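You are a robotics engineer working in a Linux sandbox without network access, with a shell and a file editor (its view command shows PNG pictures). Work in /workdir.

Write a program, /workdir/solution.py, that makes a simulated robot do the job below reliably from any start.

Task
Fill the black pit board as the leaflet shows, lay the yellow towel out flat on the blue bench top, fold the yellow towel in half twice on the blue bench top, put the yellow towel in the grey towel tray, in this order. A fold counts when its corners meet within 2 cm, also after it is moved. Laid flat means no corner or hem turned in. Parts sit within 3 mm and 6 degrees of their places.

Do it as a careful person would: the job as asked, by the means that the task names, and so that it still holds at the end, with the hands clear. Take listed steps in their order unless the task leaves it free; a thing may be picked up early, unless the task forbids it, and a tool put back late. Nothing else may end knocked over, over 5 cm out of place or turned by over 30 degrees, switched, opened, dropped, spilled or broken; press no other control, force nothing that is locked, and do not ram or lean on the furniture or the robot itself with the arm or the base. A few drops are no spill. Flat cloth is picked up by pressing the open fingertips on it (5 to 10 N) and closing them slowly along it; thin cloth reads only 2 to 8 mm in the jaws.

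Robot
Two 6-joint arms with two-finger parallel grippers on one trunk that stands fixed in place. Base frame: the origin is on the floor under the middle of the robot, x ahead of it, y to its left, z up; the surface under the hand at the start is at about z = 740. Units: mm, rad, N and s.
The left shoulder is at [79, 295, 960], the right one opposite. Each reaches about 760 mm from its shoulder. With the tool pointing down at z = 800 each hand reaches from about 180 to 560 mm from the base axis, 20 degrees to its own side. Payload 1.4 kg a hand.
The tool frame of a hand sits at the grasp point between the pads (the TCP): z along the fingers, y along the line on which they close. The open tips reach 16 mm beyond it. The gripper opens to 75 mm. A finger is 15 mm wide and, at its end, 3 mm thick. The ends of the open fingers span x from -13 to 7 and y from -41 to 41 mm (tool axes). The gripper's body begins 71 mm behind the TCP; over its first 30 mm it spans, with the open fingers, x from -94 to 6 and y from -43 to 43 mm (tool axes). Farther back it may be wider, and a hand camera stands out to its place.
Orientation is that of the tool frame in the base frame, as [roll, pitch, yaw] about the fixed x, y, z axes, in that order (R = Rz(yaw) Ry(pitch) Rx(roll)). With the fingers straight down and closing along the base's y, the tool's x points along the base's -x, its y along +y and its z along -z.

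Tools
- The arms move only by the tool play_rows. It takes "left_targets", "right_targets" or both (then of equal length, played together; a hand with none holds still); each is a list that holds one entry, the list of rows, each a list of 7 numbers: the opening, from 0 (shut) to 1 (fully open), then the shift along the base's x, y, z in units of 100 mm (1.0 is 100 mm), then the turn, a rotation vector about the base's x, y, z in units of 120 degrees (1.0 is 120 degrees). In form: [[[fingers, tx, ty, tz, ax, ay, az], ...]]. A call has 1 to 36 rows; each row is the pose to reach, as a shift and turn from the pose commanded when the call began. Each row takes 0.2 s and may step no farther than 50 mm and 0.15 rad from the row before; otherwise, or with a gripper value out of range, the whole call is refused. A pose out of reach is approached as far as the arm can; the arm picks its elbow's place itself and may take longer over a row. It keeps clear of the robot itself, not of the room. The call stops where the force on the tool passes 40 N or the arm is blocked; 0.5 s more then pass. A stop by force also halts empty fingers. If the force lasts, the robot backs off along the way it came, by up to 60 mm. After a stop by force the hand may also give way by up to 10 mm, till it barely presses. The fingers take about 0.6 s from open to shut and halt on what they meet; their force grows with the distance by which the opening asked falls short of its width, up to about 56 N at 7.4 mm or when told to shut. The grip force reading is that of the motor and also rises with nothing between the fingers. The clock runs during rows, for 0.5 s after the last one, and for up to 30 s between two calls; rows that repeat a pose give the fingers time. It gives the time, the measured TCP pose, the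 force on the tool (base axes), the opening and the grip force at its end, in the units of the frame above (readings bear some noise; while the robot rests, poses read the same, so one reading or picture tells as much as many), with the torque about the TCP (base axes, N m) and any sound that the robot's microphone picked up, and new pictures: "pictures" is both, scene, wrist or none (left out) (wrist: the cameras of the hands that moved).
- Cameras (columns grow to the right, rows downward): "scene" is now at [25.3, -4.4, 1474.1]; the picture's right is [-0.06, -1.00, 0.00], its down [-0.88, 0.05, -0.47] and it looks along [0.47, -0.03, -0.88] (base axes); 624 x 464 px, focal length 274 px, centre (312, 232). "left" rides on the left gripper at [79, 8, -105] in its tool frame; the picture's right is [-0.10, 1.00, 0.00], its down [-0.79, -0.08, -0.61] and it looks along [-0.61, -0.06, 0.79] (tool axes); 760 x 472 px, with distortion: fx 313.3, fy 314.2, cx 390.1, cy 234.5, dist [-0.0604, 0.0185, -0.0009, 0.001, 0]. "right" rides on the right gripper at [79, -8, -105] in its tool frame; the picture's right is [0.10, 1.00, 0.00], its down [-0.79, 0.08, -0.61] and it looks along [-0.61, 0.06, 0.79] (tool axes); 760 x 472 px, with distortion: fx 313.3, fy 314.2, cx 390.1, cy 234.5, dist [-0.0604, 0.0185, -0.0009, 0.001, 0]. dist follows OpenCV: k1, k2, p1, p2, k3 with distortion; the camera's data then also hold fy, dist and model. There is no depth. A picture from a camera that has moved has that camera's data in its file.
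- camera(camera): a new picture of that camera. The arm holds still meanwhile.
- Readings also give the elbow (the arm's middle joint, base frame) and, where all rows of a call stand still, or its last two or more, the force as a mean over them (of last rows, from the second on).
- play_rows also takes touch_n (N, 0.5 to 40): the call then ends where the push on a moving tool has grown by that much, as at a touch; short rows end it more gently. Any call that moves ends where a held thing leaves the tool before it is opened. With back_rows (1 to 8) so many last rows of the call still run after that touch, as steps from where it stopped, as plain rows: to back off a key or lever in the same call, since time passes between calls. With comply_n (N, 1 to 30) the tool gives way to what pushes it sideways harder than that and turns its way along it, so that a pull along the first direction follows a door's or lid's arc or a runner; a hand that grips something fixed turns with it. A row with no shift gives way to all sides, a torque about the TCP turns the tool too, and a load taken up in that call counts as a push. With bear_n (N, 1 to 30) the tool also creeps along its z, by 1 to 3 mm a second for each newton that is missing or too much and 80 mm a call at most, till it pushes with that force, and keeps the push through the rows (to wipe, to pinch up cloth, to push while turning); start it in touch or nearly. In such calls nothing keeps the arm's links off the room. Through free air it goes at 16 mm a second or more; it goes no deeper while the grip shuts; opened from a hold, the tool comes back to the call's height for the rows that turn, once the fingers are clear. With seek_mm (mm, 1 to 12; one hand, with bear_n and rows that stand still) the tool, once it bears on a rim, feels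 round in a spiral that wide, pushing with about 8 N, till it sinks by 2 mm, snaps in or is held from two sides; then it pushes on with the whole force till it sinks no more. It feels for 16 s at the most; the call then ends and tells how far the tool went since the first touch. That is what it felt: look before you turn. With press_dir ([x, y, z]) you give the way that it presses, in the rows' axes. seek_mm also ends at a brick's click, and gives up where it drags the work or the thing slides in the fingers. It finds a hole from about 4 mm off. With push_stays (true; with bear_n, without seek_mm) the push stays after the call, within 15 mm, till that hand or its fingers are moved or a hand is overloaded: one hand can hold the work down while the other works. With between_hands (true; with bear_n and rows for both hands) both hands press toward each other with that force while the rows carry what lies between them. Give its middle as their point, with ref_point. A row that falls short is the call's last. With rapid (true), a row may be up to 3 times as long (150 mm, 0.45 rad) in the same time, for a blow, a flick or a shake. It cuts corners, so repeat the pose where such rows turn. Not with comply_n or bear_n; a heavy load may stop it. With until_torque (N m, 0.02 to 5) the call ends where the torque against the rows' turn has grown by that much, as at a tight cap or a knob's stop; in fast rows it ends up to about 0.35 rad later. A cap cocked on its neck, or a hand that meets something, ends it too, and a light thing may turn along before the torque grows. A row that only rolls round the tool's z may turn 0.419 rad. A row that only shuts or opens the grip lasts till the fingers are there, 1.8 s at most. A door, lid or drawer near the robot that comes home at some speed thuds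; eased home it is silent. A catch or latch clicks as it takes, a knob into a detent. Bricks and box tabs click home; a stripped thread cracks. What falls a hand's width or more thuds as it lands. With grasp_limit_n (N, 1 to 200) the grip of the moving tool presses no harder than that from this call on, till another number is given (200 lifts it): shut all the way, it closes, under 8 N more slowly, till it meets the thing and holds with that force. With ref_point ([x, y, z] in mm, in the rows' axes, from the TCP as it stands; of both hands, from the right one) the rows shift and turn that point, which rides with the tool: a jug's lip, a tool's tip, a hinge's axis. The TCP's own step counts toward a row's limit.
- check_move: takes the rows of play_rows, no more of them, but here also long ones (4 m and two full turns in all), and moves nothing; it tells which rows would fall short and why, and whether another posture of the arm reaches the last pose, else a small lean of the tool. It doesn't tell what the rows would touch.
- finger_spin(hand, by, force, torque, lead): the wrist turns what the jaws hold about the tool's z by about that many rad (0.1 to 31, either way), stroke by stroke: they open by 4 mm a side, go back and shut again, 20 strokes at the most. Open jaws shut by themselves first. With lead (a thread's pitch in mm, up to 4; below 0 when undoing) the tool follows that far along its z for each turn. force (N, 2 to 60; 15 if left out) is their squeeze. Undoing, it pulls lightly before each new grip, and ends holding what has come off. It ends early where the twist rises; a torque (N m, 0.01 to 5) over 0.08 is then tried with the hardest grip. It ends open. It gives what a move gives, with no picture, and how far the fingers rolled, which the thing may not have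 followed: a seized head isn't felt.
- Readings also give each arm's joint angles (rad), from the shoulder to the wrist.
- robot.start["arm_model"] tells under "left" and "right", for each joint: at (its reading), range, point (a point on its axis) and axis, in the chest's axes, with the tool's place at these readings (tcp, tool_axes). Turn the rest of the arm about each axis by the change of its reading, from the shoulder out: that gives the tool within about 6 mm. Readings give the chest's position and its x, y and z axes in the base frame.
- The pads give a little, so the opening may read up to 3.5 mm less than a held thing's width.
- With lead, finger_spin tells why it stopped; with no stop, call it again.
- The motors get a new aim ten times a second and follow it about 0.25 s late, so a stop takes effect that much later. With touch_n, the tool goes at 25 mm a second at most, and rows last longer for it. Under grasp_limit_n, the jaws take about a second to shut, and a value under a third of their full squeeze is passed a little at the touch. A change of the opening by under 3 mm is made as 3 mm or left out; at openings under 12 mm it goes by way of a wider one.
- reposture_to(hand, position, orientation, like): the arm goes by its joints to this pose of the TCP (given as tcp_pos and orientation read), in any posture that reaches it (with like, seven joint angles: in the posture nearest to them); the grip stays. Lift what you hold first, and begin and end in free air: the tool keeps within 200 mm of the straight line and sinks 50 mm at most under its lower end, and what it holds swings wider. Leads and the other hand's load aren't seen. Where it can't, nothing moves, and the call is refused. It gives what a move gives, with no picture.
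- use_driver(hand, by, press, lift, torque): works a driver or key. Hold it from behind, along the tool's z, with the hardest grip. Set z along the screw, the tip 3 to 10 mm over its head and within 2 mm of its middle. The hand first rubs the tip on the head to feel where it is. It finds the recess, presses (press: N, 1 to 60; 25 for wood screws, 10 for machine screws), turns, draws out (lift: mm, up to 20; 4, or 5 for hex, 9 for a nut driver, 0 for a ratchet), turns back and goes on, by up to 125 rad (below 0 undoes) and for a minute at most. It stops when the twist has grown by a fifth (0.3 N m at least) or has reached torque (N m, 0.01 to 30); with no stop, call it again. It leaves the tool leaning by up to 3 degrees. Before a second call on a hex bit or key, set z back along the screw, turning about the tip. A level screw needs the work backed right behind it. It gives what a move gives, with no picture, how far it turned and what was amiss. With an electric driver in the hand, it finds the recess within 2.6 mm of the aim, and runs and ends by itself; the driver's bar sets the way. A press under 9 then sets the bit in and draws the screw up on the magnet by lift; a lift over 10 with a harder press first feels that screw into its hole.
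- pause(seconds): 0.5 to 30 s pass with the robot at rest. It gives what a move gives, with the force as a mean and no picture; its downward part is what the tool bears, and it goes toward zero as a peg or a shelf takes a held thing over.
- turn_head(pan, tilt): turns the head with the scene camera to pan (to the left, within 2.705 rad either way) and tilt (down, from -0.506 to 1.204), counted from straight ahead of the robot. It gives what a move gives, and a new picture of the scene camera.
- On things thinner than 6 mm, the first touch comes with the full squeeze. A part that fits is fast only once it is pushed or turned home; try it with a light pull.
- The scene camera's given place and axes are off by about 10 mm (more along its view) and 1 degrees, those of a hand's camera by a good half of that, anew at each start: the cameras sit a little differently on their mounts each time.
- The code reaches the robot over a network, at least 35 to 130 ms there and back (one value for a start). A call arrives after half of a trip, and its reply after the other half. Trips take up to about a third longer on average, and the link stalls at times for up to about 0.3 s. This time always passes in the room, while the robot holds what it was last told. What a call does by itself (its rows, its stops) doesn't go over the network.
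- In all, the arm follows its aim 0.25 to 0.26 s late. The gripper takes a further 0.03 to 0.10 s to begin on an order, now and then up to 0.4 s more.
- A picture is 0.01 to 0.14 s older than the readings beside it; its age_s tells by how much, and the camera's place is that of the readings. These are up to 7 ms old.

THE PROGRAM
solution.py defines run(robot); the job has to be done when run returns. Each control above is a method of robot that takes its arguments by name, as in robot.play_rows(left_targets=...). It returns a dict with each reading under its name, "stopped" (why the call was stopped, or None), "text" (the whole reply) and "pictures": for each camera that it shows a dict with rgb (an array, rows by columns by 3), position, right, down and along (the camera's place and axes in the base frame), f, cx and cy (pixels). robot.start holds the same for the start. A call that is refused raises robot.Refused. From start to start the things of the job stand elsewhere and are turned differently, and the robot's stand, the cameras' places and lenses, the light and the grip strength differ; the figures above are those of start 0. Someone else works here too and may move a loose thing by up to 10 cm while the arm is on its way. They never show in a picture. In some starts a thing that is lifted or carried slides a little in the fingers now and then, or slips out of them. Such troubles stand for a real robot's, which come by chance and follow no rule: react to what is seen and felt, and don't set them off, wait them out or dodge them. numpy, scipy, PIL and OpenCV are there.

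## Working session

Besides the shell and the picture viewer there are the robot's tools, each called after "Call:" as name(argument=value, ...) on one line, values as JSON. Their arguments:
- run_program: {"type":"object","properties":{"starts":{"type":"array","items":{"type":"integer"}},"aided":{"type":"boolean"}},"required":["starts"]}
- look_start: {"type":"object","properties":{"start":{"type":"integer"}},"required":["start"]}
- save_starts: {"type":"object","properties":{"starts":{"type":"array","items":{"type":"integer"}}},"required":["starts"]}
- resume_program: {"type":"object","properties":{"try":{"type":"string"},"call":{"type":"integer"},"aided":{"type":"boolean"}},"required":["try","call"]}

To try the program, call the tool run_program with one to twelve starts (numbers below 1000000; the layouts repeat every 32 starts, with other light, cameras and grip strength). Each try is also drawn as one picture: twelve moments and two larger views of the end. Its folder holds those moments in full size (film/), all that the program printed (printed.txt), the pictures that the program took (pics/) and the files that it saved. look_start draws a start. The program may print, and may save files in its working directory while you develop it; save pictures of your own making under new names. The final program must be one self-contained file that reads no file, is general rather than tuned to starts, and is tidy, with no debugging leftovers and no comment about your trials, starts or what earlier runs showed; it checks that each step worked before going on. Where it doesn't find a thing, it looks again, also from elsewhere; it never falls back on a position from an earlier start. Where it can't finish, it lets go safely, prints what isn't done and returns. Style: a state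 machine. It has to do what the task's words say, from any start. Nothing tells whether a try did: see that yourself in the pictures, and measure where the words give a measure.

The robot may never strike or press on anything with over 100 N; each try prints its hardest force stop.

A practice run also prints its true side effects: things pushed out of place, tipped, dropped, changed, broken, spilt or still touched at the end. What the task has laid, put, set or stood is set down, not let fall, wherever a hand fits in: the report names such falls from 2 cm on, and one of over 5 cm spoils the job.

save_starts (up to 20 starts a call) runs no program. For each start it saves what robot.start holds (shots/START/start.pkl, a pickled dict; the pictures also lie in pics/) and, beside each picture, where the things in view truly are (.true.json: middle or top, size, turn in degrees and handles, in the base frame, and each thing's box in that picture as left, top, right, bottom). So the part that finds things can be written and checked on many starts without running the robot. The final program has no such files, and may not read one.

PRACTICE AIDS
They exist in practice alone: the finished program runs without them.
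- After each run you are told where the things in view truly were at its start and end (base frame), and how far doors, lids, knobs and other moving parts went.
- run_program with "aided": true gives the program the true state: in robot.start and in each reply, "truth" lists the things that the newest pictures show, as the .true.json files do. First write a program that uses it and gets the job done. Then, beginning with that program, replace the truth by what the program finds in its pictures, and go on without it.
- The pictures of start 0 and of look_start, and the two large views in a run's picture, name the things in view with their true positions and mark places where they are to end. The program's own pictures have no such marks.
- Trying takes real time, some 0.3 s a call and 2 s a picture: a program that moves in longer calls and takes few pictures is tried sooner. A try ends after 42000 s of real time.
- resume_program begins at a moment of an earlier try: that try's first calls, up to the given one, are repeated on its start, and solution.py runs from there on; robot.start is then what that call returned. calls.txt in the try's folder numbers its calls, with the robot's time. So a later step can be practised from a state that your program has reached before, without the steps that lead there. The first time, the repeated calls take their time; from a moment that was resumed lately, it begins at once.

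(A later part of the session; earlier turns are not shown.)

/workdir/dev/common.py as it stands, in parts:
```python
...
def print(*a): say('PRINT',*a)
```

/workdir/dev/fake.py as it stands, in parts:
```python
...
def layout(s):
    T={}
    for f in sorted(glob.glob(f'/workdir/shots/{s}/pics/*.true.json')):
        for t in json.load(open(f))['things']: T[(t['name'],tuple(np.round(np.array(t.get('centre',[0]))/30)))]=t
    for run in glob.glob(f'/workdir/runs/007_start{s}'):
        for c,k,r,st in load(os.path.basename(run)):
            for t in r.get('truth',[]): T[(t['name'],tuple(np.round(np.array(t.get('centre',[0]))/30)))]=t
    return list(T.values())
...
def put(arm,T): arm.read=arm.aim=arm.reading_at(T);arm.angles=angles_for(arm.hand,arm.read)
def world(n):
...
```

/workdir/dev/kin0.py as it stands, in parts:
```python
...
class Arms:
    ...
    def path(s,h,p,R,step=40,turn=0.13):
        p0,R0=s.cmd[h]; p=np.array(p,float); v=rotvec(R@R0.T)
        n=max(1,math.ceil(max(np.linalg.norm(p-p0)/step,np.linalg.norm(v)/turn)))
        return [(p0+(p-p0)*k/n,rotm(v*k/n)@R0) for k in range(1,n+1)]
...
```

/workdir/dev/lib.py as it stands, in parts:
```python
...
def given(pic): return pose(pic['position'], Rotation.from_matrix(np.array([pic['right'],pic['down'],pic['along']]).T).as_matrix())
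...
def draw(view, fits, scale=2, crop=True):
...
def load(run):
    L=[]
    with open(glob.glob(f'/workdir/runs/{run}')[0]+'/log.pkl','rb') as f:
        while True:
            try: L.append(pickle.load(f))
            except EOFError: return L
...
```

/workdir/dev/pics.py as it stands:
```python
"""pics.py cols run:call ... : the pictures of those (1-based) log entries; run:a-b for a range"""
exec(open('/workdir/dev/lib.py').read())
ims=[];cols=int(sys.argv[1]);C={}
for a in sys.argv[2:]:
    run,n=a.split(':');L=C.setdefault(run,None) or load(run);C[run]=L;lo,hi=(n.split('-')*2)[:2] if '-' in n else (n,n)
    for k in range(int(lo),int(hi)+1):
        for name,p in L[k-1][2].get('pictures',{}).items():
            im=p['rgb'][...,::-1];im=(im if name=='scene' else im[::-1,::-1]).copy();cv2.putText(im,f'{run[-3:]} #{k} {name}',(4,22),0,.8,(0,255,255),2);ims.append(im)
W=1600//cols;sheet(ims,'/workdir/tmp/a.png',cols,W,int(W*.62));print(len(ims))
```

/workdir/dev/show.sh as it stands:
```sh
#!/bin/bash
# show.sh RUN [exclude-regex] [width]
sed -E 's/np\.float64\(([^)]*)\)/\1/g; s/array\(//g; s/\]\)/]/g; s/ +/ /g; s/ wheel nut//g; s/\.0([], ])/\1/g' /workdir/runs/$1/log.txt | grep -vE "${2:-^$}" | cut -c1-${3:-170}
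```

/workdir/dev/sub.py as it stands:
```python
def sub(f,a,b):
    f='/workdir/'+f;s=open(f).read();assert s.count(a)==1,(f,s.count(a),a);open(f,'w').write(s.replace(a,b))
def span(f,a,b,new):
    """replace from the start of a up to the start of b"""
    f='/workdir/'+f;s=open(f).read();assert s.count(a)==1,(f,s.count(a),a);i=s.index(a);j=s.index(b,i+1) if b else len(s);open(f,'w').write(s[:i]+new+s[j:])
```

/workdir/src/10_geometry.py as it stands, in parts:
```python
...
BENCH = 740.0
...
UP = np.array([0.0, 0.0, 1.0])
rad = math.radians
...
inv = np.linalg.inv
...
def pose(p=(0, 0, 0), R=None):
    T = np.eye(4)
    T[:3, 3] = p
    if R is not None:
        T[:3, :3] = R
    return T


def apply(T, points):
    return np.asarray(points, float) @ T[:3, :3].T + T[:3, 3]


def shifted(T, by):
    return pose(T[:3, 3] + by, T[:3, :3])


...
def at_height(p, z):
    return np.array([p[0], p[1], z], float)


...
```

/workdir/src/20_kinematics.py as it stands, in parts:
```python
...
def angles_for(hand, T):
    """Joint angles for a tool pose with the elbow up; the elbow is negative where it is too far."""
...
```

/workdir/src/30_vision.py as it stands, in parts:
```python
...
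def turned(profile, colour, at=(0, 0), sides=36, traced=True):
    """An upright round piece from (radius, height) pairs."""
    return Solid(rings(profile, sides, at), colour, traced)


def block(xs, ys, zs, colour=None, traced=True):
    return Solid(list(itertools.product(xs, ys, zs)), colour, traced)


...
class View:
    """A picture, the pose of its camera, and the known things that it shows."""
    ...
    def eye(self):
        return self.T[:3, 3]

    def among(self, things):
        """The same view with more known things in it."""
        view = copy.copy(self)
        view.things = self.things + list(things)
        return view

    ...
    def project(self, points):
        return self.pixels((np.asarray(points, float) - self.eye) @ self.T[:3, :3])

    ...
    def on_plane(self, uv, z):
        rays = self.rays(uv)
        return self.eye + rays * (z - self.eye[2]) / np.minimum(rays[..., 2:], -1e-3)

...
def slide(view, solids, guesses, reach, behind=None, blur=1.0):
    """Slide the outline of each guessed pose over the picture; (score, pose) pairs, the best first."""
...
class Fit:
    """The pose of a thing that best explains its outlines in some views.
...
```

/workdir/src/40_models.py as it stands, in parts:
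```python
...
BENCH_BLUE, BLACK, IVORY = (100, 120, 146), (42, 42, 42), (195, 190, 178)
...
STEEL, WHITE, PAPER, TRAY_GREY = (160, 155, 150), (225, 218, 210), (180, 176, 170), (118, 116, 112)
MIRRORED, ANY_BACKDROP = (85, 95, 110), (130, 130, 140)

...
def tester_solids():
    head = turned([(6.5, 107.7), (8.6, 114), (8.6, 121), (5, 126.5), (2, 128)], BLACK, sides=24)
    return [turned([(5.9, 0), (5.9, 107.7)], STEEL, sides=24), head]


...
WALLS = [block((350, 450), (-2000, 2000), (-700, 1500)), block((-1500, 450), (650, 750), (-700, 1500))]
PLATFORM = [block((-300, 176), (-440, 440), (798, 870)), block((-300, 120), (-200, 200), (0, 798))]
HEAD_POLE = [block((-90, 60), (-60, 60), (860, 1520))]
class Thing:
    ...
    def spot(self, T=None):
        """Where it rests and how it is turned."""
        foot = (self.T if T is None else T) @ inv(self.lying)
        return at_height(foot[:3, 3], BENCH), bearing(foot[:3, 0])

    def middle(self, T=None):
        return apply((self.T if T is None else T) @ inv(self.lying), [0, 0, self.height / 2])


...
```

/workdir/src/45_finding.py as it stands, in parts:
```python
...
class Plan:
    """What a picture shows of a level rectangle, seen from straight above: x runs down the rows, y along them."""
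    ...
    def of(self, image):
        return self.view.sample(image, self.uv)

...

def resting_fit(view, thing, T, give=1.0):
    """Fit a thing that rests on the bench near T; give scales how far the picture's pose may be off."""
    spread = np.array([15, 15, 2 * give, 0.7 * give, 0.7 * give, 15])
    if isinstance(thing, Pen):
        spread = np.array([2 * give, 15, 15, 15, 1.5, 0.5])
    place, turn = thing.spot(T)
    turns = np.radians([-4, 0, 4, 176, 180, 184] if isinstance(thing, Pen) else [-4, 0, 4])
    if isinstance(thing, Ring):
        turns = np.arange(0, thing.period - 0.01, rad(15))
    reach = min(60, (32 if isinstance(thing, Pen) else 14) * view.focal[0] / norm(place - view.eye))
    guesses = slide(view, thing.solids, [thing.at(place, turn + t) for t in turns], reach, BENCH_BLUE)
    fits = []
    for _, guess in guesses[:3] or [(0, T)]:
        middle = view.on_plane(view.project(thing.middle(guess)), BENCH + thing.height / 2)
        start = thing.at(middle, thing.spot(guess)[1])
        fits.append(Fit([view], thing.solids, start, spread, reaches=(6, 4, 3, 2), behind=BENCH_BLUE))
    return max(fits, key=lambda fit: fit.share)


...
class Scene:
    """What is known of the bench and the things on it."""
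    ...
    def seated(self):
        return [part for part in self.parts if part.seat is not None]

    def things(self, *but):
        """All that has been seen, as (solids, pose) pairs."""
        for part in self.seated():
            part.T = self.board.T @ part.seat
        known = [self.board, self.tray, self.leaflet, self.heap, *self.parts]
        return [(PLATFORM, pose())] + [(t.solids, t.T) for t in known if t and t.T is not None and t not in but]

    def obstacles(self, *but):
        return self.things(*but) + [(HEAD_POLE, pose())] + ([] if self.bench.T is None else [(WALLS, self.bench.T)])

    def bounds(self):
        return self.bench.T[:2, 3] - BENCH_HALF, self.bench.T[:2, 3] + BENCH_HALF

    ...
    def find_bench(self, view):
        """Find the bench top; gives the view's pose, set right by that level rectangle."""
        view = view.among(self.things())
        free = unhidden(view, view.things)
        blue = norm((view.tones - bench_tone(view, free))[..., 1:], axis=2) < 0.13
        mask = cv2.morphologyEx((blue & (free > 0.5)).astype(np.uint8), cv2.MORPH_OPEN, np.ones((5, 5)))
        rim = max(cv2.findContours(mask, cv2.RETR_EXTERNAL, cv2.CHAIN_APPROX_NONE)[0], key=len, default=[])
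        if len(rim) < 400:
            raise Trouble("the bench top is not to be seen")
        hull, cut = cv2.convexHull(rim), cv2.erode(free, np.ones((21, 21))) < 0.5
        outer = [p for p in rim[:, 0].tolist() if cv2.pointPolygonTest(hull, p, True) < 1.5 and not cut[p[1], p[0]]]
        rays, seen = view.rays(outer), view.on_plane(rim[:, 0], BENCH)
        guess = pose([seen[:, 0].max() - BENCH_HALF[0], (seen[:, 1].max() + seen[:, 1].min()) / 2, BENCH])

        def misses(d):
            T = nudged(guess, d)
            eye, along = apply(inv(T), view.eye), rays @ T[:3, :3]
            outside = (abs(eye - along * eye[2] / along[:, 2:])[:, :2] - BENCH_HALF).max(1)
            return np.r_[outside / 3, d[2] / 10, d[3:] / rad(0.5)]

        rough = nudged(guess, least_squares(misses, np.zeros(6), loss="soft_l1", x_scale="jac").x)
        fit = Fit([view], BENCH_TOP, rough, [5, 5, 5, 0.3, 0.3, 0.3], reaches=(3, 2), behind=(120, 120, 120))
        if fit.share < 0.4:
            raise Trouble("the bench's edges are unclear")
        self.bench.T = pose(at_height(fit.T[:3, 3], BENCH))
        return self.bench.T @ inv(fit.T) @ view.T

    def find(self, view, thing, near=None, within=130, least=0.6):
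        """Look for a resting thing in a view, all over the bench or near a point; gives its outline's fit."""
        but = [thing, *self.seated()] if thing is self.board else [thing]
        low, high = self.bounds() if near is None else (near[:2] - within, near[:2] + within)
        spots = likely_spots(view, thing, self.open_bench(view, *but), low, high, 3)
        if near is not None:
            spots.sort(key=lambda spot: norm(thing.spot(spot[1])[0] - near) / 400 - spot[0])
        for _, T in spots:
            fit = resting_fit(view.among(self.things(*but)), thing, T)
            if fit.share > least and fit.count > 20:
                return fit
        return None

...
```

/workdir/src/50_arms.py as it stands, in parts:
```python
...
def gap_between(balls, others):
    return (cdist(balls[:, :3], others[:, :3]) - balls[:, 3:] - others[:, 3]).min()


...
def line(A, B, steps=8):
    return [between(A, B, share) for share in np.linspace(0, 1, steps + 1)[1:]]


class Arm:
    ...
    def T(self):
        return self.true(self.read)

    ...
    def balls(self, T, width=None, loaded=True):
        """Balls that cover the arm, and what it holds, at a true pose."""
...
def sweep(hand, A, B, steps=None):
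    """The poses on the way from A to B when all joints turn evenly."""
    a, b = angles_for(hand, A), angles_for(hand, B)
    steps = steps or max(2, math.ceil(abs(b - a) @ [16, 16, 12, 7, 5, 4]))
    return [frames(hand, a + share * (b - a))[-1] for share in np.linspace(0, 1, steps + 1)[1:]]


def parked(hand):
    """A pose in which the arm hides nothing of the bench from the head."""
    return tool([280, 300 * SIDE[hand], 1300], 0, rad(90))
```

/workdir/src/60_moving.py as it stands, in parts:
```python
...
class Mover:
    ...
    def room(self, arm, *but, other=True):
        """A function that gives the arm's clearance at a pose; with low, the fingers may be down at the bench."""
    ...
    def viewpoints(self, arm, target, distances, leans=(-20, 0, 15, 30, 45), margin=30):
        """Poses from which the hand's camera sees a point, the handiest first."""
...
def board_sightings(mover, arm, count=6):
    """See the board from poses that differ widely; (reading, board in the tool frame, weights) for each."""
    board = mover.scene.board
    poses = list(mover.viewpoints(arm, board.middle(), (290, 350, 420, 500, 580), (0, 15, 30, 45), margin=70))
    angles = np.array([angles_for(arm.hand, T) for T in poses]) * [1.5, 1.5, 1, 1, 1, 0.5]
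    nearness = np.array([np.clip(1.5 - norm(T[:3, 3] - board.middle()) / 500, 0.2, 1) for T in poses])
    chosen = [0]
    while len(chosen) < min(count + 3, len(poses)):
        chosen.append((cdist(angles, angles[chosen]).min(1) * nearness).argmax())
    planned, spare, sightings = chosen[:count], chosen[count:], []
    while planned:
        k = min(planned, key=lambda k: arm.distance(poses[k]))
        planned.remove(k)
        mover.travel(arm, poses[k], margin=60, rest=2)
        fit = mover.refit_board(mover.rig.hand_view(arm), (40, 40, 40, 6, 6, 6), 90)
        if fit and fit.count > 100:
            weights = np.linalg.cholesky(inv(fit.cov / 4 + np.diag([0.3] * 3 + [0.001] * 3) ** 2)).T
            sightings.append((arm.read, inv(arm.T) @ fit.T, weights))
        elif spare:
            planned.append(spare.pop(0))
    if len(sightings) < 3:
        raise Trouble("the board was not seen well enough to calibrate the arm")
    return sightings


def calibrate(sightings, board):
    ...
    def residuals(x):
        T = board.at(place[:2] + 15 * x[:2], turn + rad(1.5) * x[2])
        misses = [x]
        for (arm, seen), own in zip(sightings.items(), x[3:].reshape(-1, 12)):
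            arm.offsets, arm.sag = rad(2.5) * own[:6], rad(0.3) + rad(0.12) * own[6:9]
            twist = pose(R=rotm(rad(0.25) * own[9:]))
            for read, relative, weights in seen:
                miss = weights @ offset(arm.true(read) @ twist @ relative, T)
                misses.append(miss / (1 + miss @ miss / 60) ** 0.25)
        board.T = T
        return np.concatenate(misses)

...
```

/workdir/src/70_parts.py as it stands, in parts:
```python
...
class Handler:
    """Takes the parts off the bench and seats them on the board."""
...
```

View /workdir/tmp/a.png

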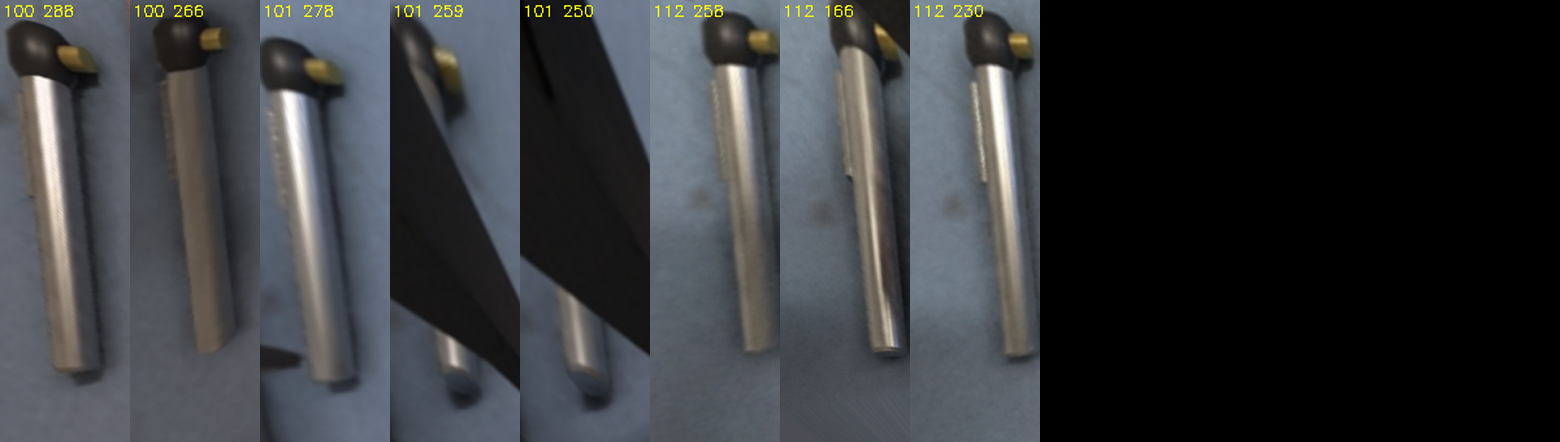

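```bash
cd /workdir; cat tmp/slab2.py; cat tmp/bench.py; python dev/pics.py 2 014_start106:3-5 014_start123:3-5 2>&1 | tail -1; dev/show.sh 014_start123 | head -20
```

```text
exec(open('/workdir/dev/fake.py').read())
SL=[block((-110,170),(-400,400),(867,868),(45,45,45))];ims=[];D=[]
for run in sorted(glob.glob('runs/013*')+glob.glob('runs/007*')+glob.glob('runs/011_start1*')):
    Lg=load(os.path.basename(run));pic=[r['pictures']['scene'] for c,k,r,st in Lg if 'scene' in r.get('pictures',{})][-1 if '007' in run else 1:][:1]
    v=View(pic[0],given(pic[0]));S=Scene();n=int(run.split('start')[1])%32
    tr=[t for t in layout(n)+[t for c,k,r,st in Lg for t in r.get('truth',[])] if t['name']=='blue bench top']
    v.T=S.find_bench(v);f=Fit([v],SL,pose(),[25,25,.1,.03,.03,.03],reaches=(14,8,5,3,2),behind=(110,110,110))
    e=S.bench.T[:2,3]-tr[0]['top'][:2] if tr else np.nan*np.ones(2);D.append(e-f.T[:2,3])
    print(run,round(f.share,2),f.count,f.T[:2,3].round(1),e.round(1),D[-1].round(1));ims.append(draw(v,[f]))
print(np.nanmean(D,0),np.nanstd(D,0));sheet(ims[:4],'tmp/a.png',2,800,330)
exec(open('/workdir/dev/lib.py').read())
ims=[];_Fit=Fit;last=[]
class Fit(_Fit):
    def __init__(s,*a,**k): _Fit.__init__(s,*a,**k);last.append(s)
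for run in sorted(glob.glob('runs/013*')+glob.glob('runs/007*')+glob.glob('runs/01[01]_start1*')):
    pic=[r['pictures']['scene'] for c,k,r,st in load(os.path.basename(run)) if 'scene' in r.get('pictures',{})][-1 if '007' in run else 1:][:1]
    if not pic: continue
    v=View(pic[0],given(pic[0]));S=Scene();n=int(run.split('start')[1])%32
    try: T=S.find_bench(v);d=offset(v.T,T);print(run,round(last[-1].share,2),last[-1].count,S.bench.T[:2,3].round(),d[:3].round(),np.degrees(d[3:]).round(1))
    except Trouble: print(run,'FAIL',round(last[-1].share,2),last[-1].count)
    if last[-1].share<.6: ims.append(draw(last[-1].edges[0][0],[last[-1]],crop=False))
if ims: sheet(ims[:4],'tmp/a.png',2,800,600)
6
 29 5.9 #7 get_ready 
 66 18.3 #11 calibrate_arms TROUBLE the board was not seen well enough to calibrate the arm
 66 18.3 #11 PRINT Setback: the board was not seen well enough to calibrate the arm.
 69 19.4 #12 recover 
 95 25.6 #19 get_ready 
 131 37.7 #23 calibrate_arms TROUBLE the board was not seen well enough to calibrate the arm
 131 37.7 #23 PRINT Setback: the board was not seen well enough to calibrate the arm.
 134 38.6 #24 recover 
 160 44.9 #31 get_ready 
 195 57 #35 calibrate_arms TROUBLE the board was not seen well enough to calibrate the arm
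 195 57 #35 PRINT Setback: the board was not seen well enough to calibrate the arm.
 197 57.9 #36 recover 
 223 64.3 #43 get_ready 
 256 76.5 #47 calibrate_arms TROUBLE the board was not seen well enough to calibrate the arm
 256 76.5 #47 PRINT Setback: the board was not seen well enough to calibrate the arm.
```

View /workdir/tmp/a.png

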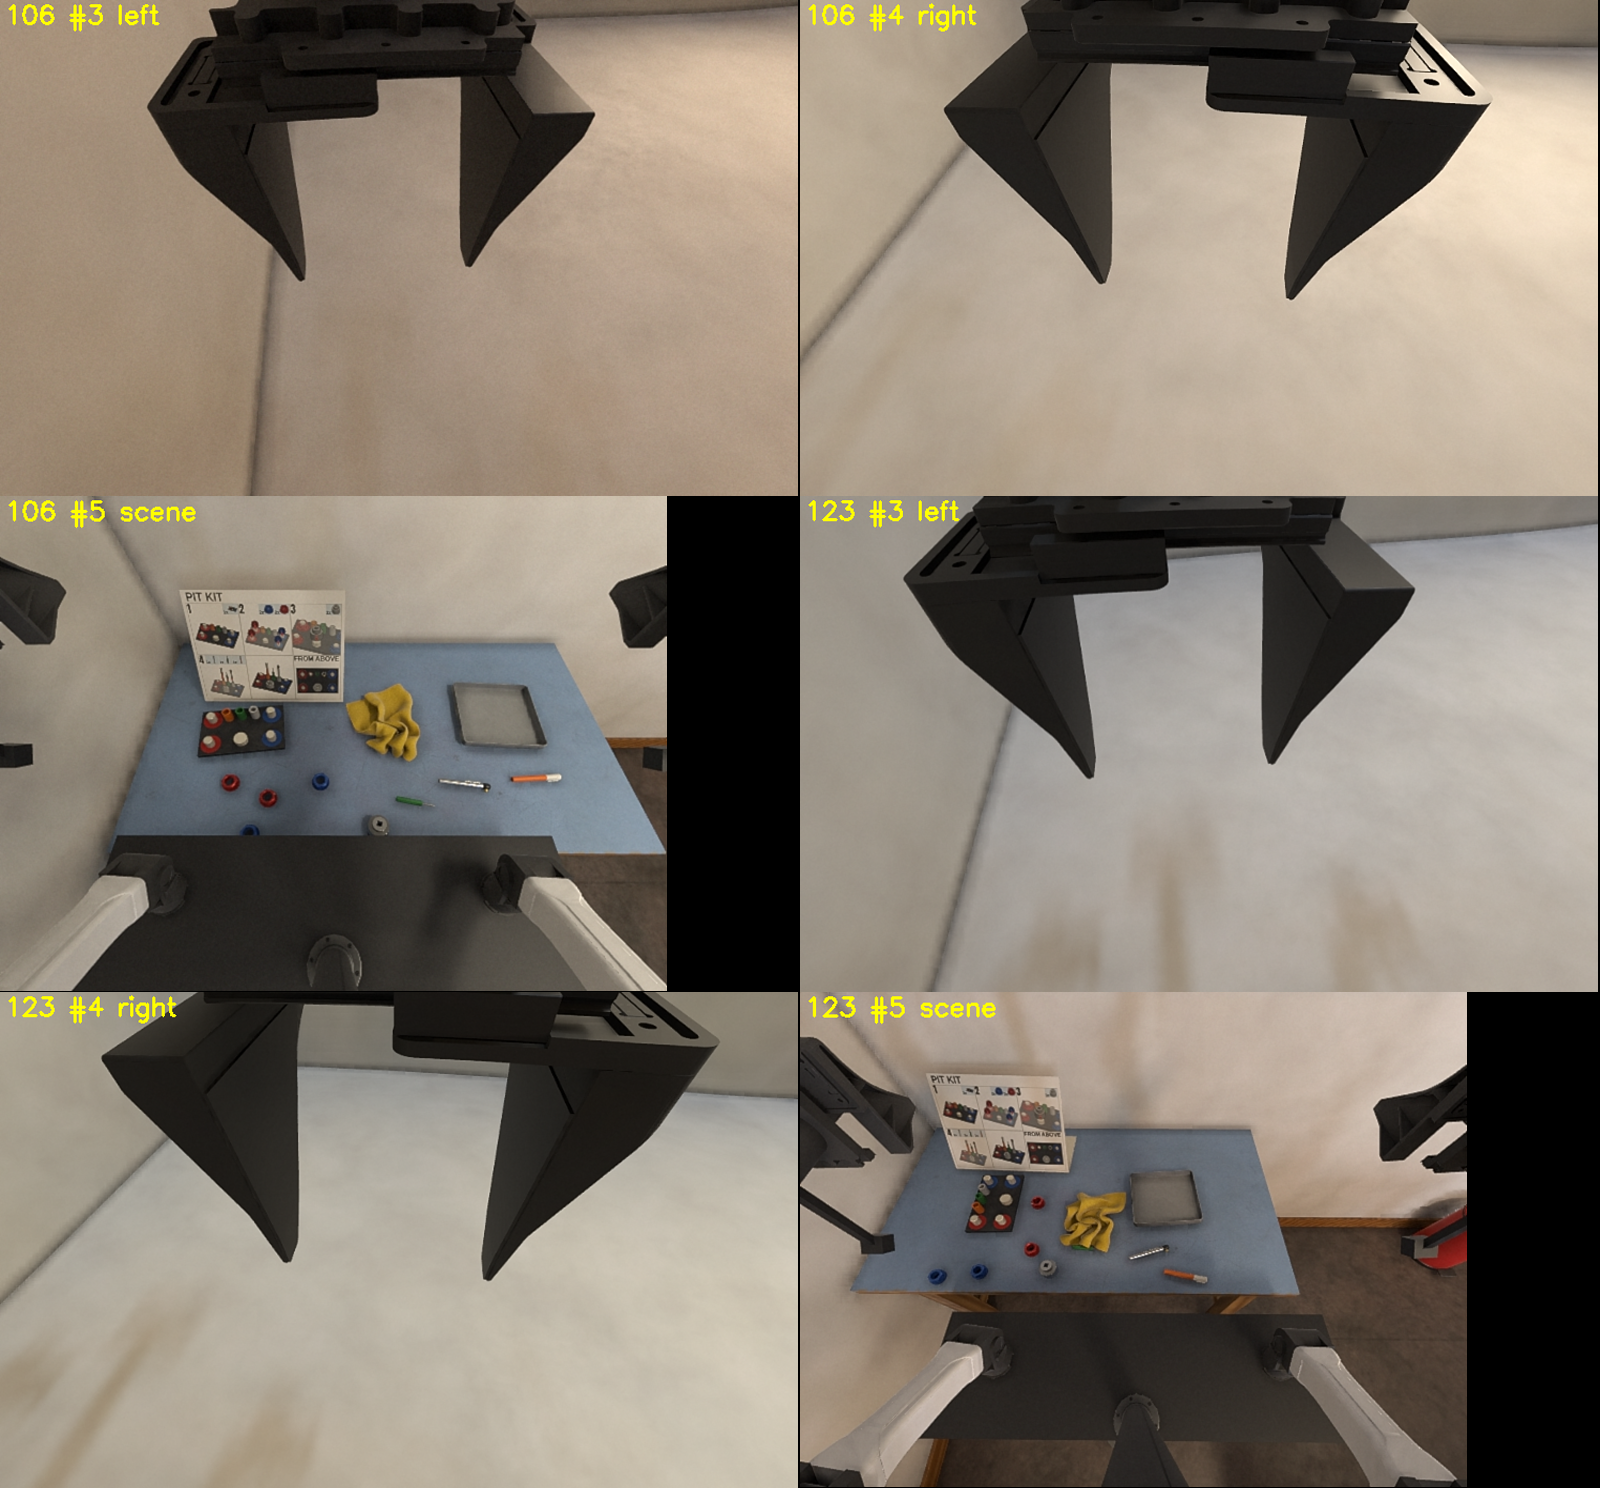

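```bash
cd /workdir; cat > tmp/slab3.py <<'E'
exec(open('/workdir/dev/fake.py').read())
SL=[block((-70,161),(-430,430),(867,868),BLACK)];ims=[];D=[]
for run in sorted(glob.glob('runs/01[34]*')+glob.glob('runs/007*')+glob.glob('runs/011_start1*')):
    Lg=load(os.path.basename(run));pic=[r['pictures']['scene'] for c,k,r,st in Lg if 'scene' in r.get('pictures',{})][-1 if '007' in run else 1:][:1]
    v=View(pic[0],given(pic[0]));S=Scene();n=int(run.split('start')[1])%32
    tr=[t for t in layout(n)+[t for c,k,r,st in Lg for t in r.get('truth',[])] if t['name']=='blue bench top']
    if not tr: continue
    g=v.T;v.T=S.find_bench(v);e0=S.bench.T[:2,3]-tr[0]['top'][:2]
    back=(g[:3,3]-v.eye)*[1,1,0];v.T=shifted(v.T,back);e1=e0+back[:2]
    f=Fit([v],SL,pose(),[8,8,.1,.03,.03,.03],reaches=(6,4,3,2),behind=(110,110,110))
    e2=e1-f.T[:2,3];D.append(np.r_[e0,e1,e2])
    print(run[5:],round(f.share,2),f.count,e0.round(),e1.round(),e2.round(1),round(v.eye[2]-g[2,3]));ims.append(draw(v,[f]))
print(np.mean(D,0),np.std(D,0))
E
python tmp/slab3.py
```

```text
007_start1 0.06 17 [-19.  -9.] [-14.  -3.] [-14.5   4.6] -12
007_start10 0.38 113 [4. 6.] [-7.  8.] [0.9 2.8] -10
007_start13 0.03 5 [ 16. -25.] [20. -9.] [20.8 -7.1] 20
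007_start17 0.33 99 [3. 8.] [5. 1.] [7.8 3.4] 1
007_start20 0.14 42 [ 5. 22.] [-3. 13.] [ 0.1 11.5] -6
007_start26 0.34 101 [ 2. -2.] [16.  4.] [8.5 4.6] 1
007_start29 0.66 113 [-15.   3.] [-9.  7.] [-8.7  3.3] -1
007_start7 0.35 106 [10. -9.] [11. -7.] [-5.1 -4.3] 1
007_start9 0.3 51 [-14.  -2.] [-10.  -0.] [0.  4.1] -18
011_start1 0.06 17 [-19.  -9.] [-14.  -2.] [-14.7   5. ] -13
011_start129 0.18 55 [-3.  3.] [2. 4.] [0.1 2.3] -5
011_start161 0.24 72 [9. 1.] [ 9. -2.] [7.6 1.5] 19
011_start193 0.28 48 [-0. 18.] [-2.  5.] [0.  4.1] 10
013_start36 0.32 95 [15. -0.] [4. 3.] [7. 4.] -19
013_start43 0.64 105 [ 9. -0.] [6. 1.] [0.6 4.6] 4
013_start59 0.6 98 [-5. -2.] [2. 1.] [0.4 2. ] 5
013_start69 0.6 101 [10.  9.] [2. 5.] [0.2 4.6] 0
013_start74 0.64 106 [-14.   8.] [-7.  8.] [0.2 3.2] 0
014_start100 0.37 63 [4. 2.] [-4.  3.] [-0.2  3.1] 6
014_start101 0.22 67 [-3. 16.] [-11.  -3.] [-0.2  2.8] -9
014_start106 0.6 105 [-8. -4.] [-8. -3.] [-0.1 -5.3] -23
014_start107 0.32 95 [ 7. 10.] [16. -1.] [ 8.4 -2.7] -2
014_start112 0.29 86 [-12.  -4.] [ 1. -2.] [0.1 3.7] -6
014_start123 0.25 73 [ 29. -11.] [16. -9.] [ 7.7 -4.4] 16
[0.55 1.15 0.87 0.87 1.12 2.14] [11.94 10.12  9.85  5.29  7.36  4.02]
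```

```bash
cd /workdir; cat > tmp/slab4.py <<'E'
exec(open('/workdir/dev/fake.py').read())
ims=[]
for run in ['007_start1','007_start26','013_start36','014_start107','014_start106','014_start101','014_start123','007_start13']:
    Lg=load(run);pic=[r['pictures']['scene'] for c,k,r,st in Lg if 'scene' in r.get('pictures',{})][-1 if '007' in run else 1:][:1]
    v=View(pic[0],given(pic[0]));S=Scene();n=int(run.split('start')[1])%32
    tr=[t for t in layout(n)+[t for c,k,r,st in Lg for t in r.get('truth',[])] if t['name']=='blue bench top']
    v.T=S.find_bench(v);v.T=shifted(v.T,np.r_[tr[0]['top'][:2]-S.bench.T[:2,3],0])
    p=Plan(v,(100,-500),(220,500),868,1.0);im=np.clip(p.of(v.rgb)[::-1,::-1,::-1]*2,0,255).astype(np.uint8).copy()
    for y in (70,930): cv2.line(im,(y,100),(y,120),(0,255,0))
    for y in (20,500,960): cv2.line(im,(y,59),(y+15,59),(0,255,0))
    cv2.putText(im,run,(400,110),0,.5,(0,255,255),1);ims.append(im)
cv2.imwrite('tmp/a.png',np.vstack(ims))
E
python tmp/slab4.py
```

```text
(no output)
```

View /workdir/tmp/a.png

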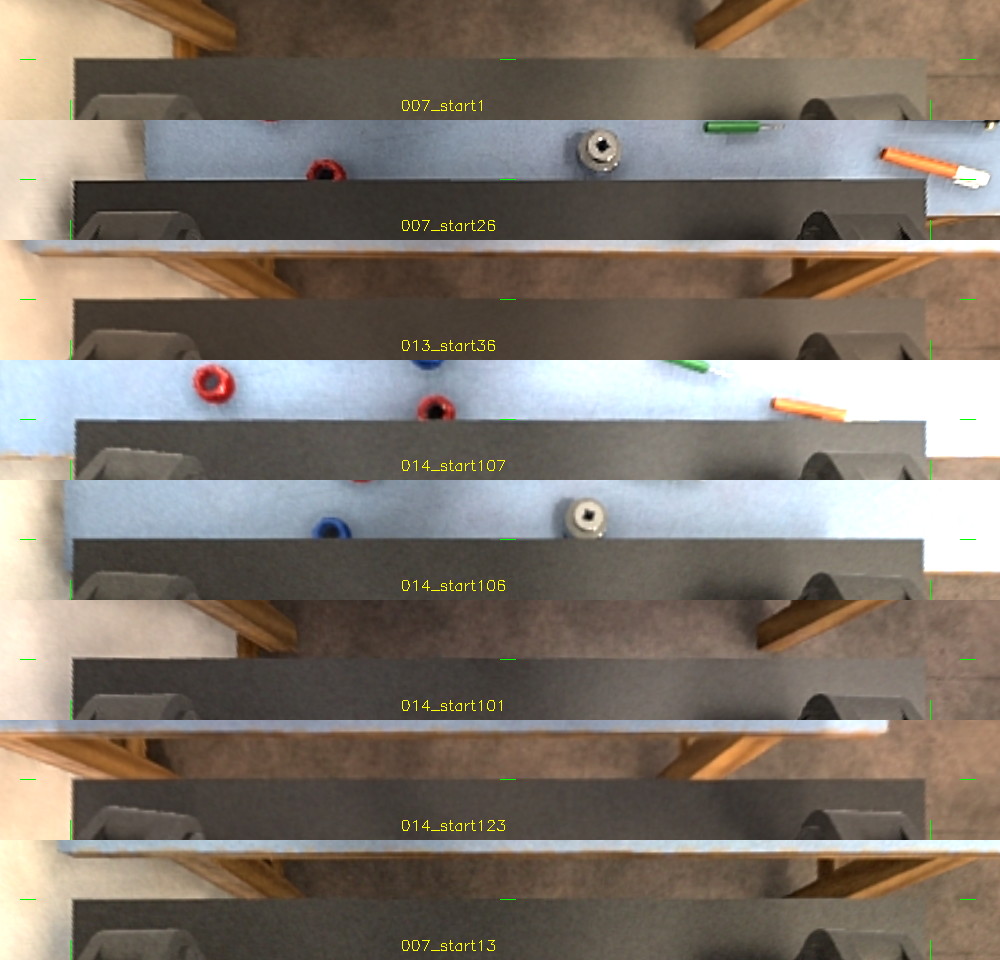

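```bash
cd /workdir; python - <<'E'
exec(open('dev/sub.py').read())
sub('tmp/slab3.py',"block((-70,161),(-430,430)","block((-78,161),(-426,426)")
sub('tmp/slab3.py',"f=Fit([v],SL,pose(),[8,8,.1,.03,.03,.03],reaches=(6,4,3,2),behind=(110,110,110))",
"G=slide(v,SL,[pose()],10,(110,110,110))[0][1];G=pose(v.on_plane(v.project(apply(G,[161,0,868])),868)-[161,0,868]);f=Fit([v],SL,G,[8,8,.1,.03,.03,.03],pose(),(4,3,2),(110,110,110))")
E
python tmp/slab3.py | cut -d' ' -f1-3,9- | tail -30
```

```text
007_start1 0.26 45 -3.] [-0.3 -4.4] -12
007_start10 0.71 212 [ 0.2 -0.9] -10
007_start13 0.34 73 [ -0.1 -19.6] 20
007_start17 0.38 113 -0.6] 1
007_start20 0.37 86 [-0.6  0.4] -6
007_start26 0.66 196 4.] [  0.9 -11.2] 1
007_start29 0.66 113  7.] [-8.7 -0.6] -1
007_start7 0.33 98 -5.1 -13.1] 1
007_start9 0.31 52 -0.] [-0.  0.] -18
011_start1 0.25 43 -2.] [-0.3 -2.3] -13
011_start129 0.44 133 [-0.2 -1.9] -5
011_start161 0.6 178 [-0.  -2.5] 19
011_start193 0.3 50 [0.  0.2] 10
013_start36 0.47 142 -0. ] -19
013_start43 0.7 114 [0.6 0.6] 4
013_start59 0.65 105 0.4 -1.8] 5
013_start69 0.66 110 [0.2 0.9] 0
013_start74 0.72 118  8.] [ 0.2 -1. ] 0
014_start100 0.38 64 [-0.3 -1.9] 6
014_start101 0.46 137 [-1.  -5.4] -9
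014_start106 0.66 113 -0.9] -23
014_start107 0.61 180 [ 0.8 -8.1] -2
014_start112 0.44 82 -2.] [0.1 0. ] -6
014_start123 0.59 173 [ 0.  -1.2] 16
[ 0.55  -0.59 -3.13] [11.94 10.12  9.85  5.29  2.01  4.94]
```

```bash
cd /workdir; python - <<'E'
exec(open('dev/sub.py').read())
span('tmp/slab3.py',"G=slide(","\n","f=Fit([v],SL,pose(),[12,12,.1,.03,.03,.03],pose(),(10,8,5,3,2),(110,110,110))")
sub('tmp/slab3.py',"e0.round(),e1.round(),e2.round(1),round(v.eye[2]-g[2,3]))","e2.round(1),end='; ')")
E
python tmp/slab3.py | tail -30; python dev/pics.py 2 014_start123:8-11
```

```text
007_start1 0.3 52 [-0.2  0.7]; 007_start10 0.71 212 [ 0.2 -1. ]; 007_start13 0.42 89 [-0.2 -1. ]; 007_start17 0.38 113 [-0.3 -0.6]; 007_start20 0.33 77 [-0.6  8.3]; 007_start26 0.69 207 [0.8 0.6]; 007_start29 0.66 113 [-8.7 -0.6]; 007_start7 0.39 114 [-5.1 -1. ]; 007_start9 0.31 52 [0.  0.1]; 011_start1 0.32 54 [-0.2  1. ]; 011_start129 0.44 133 [-0.3 -1.9]; 011_start161 0.6 178 [-0.1 -2.4]; 011_start193 0.3 50 [0.  0.1]; 013_start36 0.47 141 [-0.9 -0.1]; 013_start43 0.7 114 [0.6 0.6]; 013_start59 0.66 106 [ 0.4 -1.8]; 013_start69 0.66 110 [0.2 0.9]; 013_start74 0.72 118 [ 0.2 -1. ]; 014_start100 0.37 63 [-0.2 -1.1]; 014_start101 0.5 150 [-0.9 -1. ]; 014_start106 0.66 113 [-0.  -0.8]; 014_start107 0.67 197 [0.8 1.4]; 014_start112 0.44 82 [0.1 0. ]; 014_start123 0.59 173 [ 0.  -1.2]; [ 0.55  1.15  0.87  0.87 -0.59 -0.08] [11.94 10.12  9.85  5.29  2.01  2.  ]
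2
```

View /workdir/tmp/a.png

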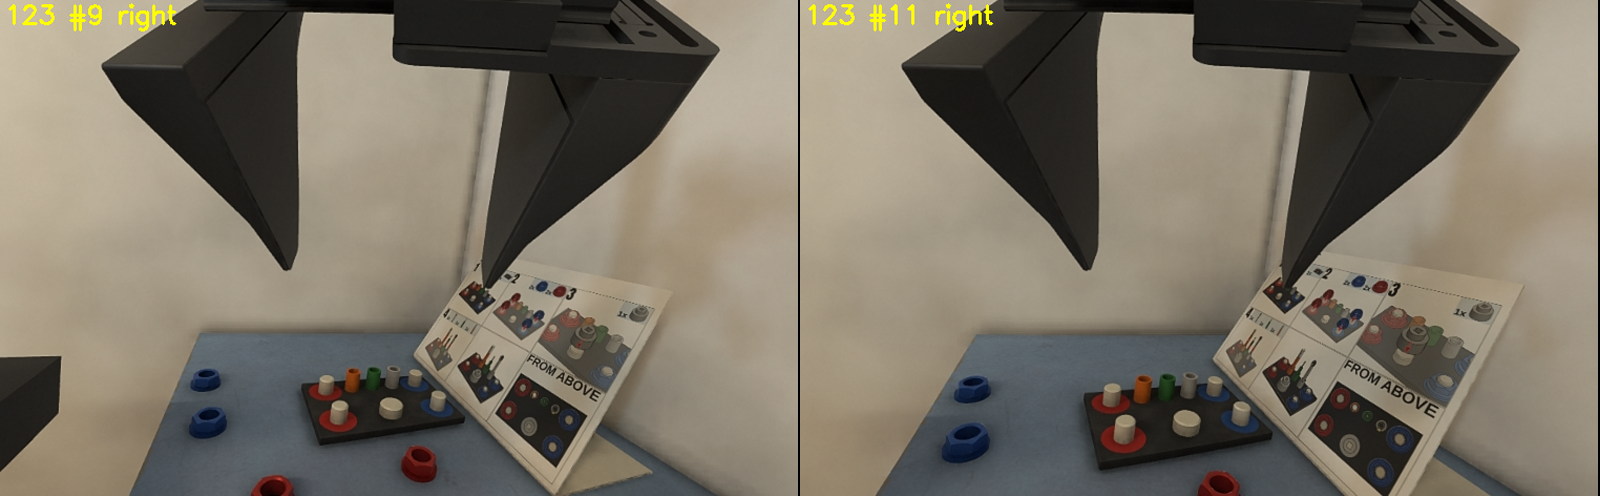

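```bash
cd /workdir; python - <<'E'
exec(open('dev/sub.py').read())
# tester colour, no flips in close views
sub('src/40_models.py',"MIRRORED, ANY_BACKDROP = (85, 95, 110), (130, 130, 140)","MIRRORED, CHROME, ANY_BACKDROP = (85, 95, 110), (132, 122, 112), (130, 130, 140)")
sub('src/40_models.py',"turned([(5.9, 0), (5.9, 107.7)], STEEL, sides=24)","turned([(5.9, 0), (5.9, 107.7)], CHROME, sides=24)")
sub('src/40_models.py',"PLATFORM = [block((-300, 176)","DECK = [block((-78, 161), (-426, 426), (867, 868), BLACK)]\nPLATFORM = [block((-300, 172)")
span('src/45_finding.py',"def resting_fit(","    if isinstance(thing, Ring):",'''def resting_fit(view, thing, T, either_way=True):
    """Fit a thing that rests on the bench near T; a pen may lie the other way round."""
    place, turn = thing.spot(T)
    spread, turns = [15, 15, 2, 0.7, 0.7, 15], np.radians([-4, 0, 4])
    if isinstance(thing, Pen):
        spread, turns = [2, 15, 15, 15, 1.5, 0.5], np.r_[turns, turns + math.pi] if either_way else turns
''')
span('src/45_finding.py',"    def things(self, *but):","    def bounds(self):",'''    def things(self, *but):
        """All that has been seen, as (solids, pose) pairs."""
        for part in self.seated():
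            part.T = self.board.T @ part.seat
        known = [self.board, self.tray, self.leaflet, self.heap, *self.parts]
        return [(DECK, pose())] + [(t.solids, t.T) for t in known if t and t.T is not None and t not in but]

    def obstacles(self, *but):
        walls = [] if self.bench.T is None else [(WALLS, self.bench.T)]
        return self.things(*but) + [(PLATFORM + HEAD_POLE, pose())] + walls

''')
sub('src/45_finding.py','''"""Find the bench top; gives the view's pose, set right by that level rectangle."""
        view = view.among(self.things())
''','''"""Find the bench top; gives the view's pose, set right by that level rectangle and the robot's deck."""
        bare, view = copy.copy(view), view.among(self.things() + [(PLATFORM, pose())])
''')
span('src/45_finding.py',"        self.bench.T = pose(at_height(fit.T[:3, 3], BENCH))","    def find(self",'''        levelled = pose(UP * BENCH) @ inv(fit.T) @ view.T
        bare.T = pose(at_height(view.eye, levelled[2, 3]), levelled[:3, :3])
        deck = Fit([bare], DECK, pose(), [12, 12, 0.1, 0.03, 0.03, 0.03], None, (10, 8, 5, 3, 2), (110, 110, 110))
        T = shifted(bare.T, -deck.T[:3, 3])
        self.bench.T = pose(at_height(T[:3, 3] - levelled[:3, 3], BENCH))
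        return T

''')
sub('src/60_moving.py',"place[:2] + 15 * x[:2], turn + rad(1.5) * x[2]","place[:2] + 3 * x[:2], turn + rad(1) * x[2]")
sub('src/60_moving.py',"(290, 350, 420, 500, 580), (0, 15, 30, 45), margin=70))","(290, 350, 420, 500, 580, 660), range(0, 76, 15), 60))")
E
cat > tmp/v1.py <<'E'
exec(open('/workdir/dev/fake.py').read())
for n in (27,20,12,3,0):
    M=world(n);a=M.arms['right'];t=time.time()
    P=list(M.viewpoints(a,M.scene.board.middle(),(290,350,420,500,580,660),range(0,76,15),60))
    A=np.array([angles_for('right',T) for T in P]);print(n,M.scene.board.middle().round(),len(P),np.ptp(A,axis=0),round(time.time()-t,1))
E
python tmp/v1.py; dev/show.sh 014_start100 'sight_seat|lower' | tail -14; python dev/pics.py 2 014_start100:217-232
```

```text
27 [562. 479. 763.] 6 [0.6  0.64 0.98 1.02 0.78 0.64] 0.0
20 [556. 356. 763.] 9 [0.79 0.9  0.91 0.93 0.86 0.97] 0.1
12 [579. 301. 763.] 11 [1.03 1.09 0.93 0.91 1.22 1.55] 0.1
3 [537. 357. 763.] 10 [0.83 1.18 1.43 1.57 0.9  1.  ] 0.1
0 [501. 282. 763.] 17 [1.18 1.51 1.46 1.85 1.28 1.76] 0.1
 731 196.2 #168 pick r w11.9 hold [-14.3 0. 14.7] tilt 80.7
 835 219.4 #183 hand_over l w11.9 hold [30.2 -0. 48.5] tilt -39.9
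 967 244.2 #212 seat ('valve tool', ([ 0.8, 0.4, 46. ], 0, [594, 250, 763], -104.0), 0.88, [('red', 0.97), ('red', 0.87), ('blu', None), ('blu', 0.91), ('soc', 0.99), ('v
 976 246.4 #214 inspect ('paint marker', [ 313., -464., 748.], [319, -450, 747]
1002 255.3 #221 pick r w13.7 hold [26.7 0. 6.8] tilt -99.4
1032 262.5 #224 hand_over TROUBLE there is no clear way for the arm
1032 262.5 #224 PRINT Setback: there is no clear way for the arm.
1060 270.2 #229 put_aside 
1062 271.2 #230 recover TROUBLE there is no clear way for the arm
1062 271.2 #230 PRINT Setback: there is no clear way for the arm.
1064 272.1 #231 recover TROUBLE there is no clear way for the arm
1064 272.1 #231 PRINT Setback: there is no clear way for the arm.
1067 273.1 #232 recover TROUBLE there is no clear way for the arm
1067 273.1 #232 PRINT Setback: there is no clear way for the arm.
2
```

```bash
cd /workdir; cat > tmp/ncw.py <<'E'
exec(open('/workdir/dev/fake.py').read())
L=load('014_start100');M=world(4);H=Handler(M)
for n in range(221,232):
    c,k,r,st=L[n-1];print(n,c,[(h,st[h]['T'][:3,3].round(),np.degrees(angles_for(h,st[h]['T'])).round()) for h in st])
for p in M.scene.parts[:6]: p.T=None
for n in (224,230):
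    st=L[n-1][3]
    for h,a in M.arms.items(): put(a,st[h]['T'])
    l,r=M.arms['left'],M.arms['right']
    print(n,'gap',gap_between(l.balls(l.T),r.balls(r.T)))
    for a in (l,r):
        cl=M.room(a);print(a.hand,round(cl(a.T)),[round(cl(T)) for T in sweep(a.hand,a.T,parked(a.hand))],[round(cl(shifted(a.T,[-.2*z,0,z]))) for z in (10,20,30,70,130)])
E
python tmp/ncw.py
```

```text
221 play_rows [('left', array([618., 232., 841.]), array([-10.,  47.,  75.,  21., -16., -20.])), ('right', array([ 312., -424.,  780.]), array([-29.,  20., 130.,  26.,   9.,  63.]))]
222 camera [('left', array([618., 232., 841.]), array([-10.,  47.,  75.,  21., -16., -20.])), ('right', array([ 312., -424.,  780.]), array([-29.,  20., 130.,  26.,   9.,  63.]))]
223 play_rows [('left', array([618., 232., 841.]), array([-10.,  47.,  75.,  21., -16., -20.])), ('right', array([ 301., -122.,  831.]), array([ 20.,  26., 114.,  45., -40., -45.]))]
224 camera [('left', array([618., 232., 841.]), array([-10.,  47.,  75.,  21., -16., -20.])), ('right', array([ 301., -122.,  831.]), array([ 20.,  26., 114.,  45., -40., -45.]))]
225 play_rows [('left', array([618., 232., 841.]), array([-10.,  47.,  75.,  21., -16., -20.])), ('right', array([308., -21., 784.]), array([ 47.,  35., 104.,  32.,   3.,  18.]))]
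226 play_rows [('left', array([618., 232., 841.]), array([-10.,  47.,  75.,  21., -16., -20.])), ('right', array([306., -19., 771.]), array([ 48.,  37., 105.,  29.,   3.,  19.]))]
227 play_rows [('left', array([618., 232., 841.]), array([-10.,  47.,  75.,  21., -16., -20.])), ('right', array([306., -18., 759.]), array([ 48.,  39., 105.,  27.,   3.,  19.]))]
228 play_rows [('left', array([618., 232., 841.]), array([-10.,  47.,  75.,  21., -16., -20.])), ('right', array([306., -19., 759.]), array([ 48.,  39., 105.,  27.,   3.,  18.]))]
229 play_rows [('left', array([618., 232., 841.]), array([-10.,  47.,  75.,  21., -16., -20.])), ('right', array([303., -20., 805.]), array([ 48.,  33., 102.,  36.,   3.,  18.]))]
230 play_rows [('left', array([617., 232., 841.]), array([-10.,  47.,  75.,  21., -16., -20.])), ('right', array([304., -20., 806.]), array([ 48.,  33., 102.,  37.,   3.,  18.]))]
231 play_rows [('left', array([617., 232., 841.]), array([-10.,  47.,  75.,  21., -16., -20.])), ('right', array([304., -20., 806.]), array([ 48.,  33., 102.,  37.,   3.,  18.]))]
224 gap 290.5121479295358
left 37 [56, 74, 75, 75, 75, 75, 75, 75, 75, 75, 75, 75, 75, 75, 75, 75, 75, 75, 75, 75, 75, 75, 75, 75, 75, 75, 75, 75, 75, 75, 75, 75, 75, 75, 75, 75, 75, 75, 75] [47, 57, 67, 75, 75]
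right 55 [65, 75, 75, 75, 75, 75, 75, 75, 75, 75, 75, 75, 75, 75, 75, 75, 75, 75, 75, 75, 75, 75, 75, 75, 75, 75, 75, 75, 75, 75, 75, 75, 75, 75, 75, 75, 75] [65, 75, 75, 74, 75]
230 gap 163.2924797450458
left 37 [56, 74, 75, 75, 75, 75, 75, 75, 75, 75, 75, 75, 75, 75, 75, 75, 75, 75, 75, 75, 75, 75, 75, 75, 75, 75, 75, 75, 75, 75, 75, 75, 75, 75, 75, 75, 75, 75, 75] [47, 57, 67, 75, 75]
right 20 [27, 34, 43, 53, 63, 72, 75, 75, 75, 75, 75, 75, 75, 75, 75, 75, 75, 75, 75, 75, 75, 75, 75, 75, 75, 75, 75, 75, 75, 75, 75, 75, 75, 75, 75, 75, 75, 75, 75] [25, 35, 45, 68, 54]
```

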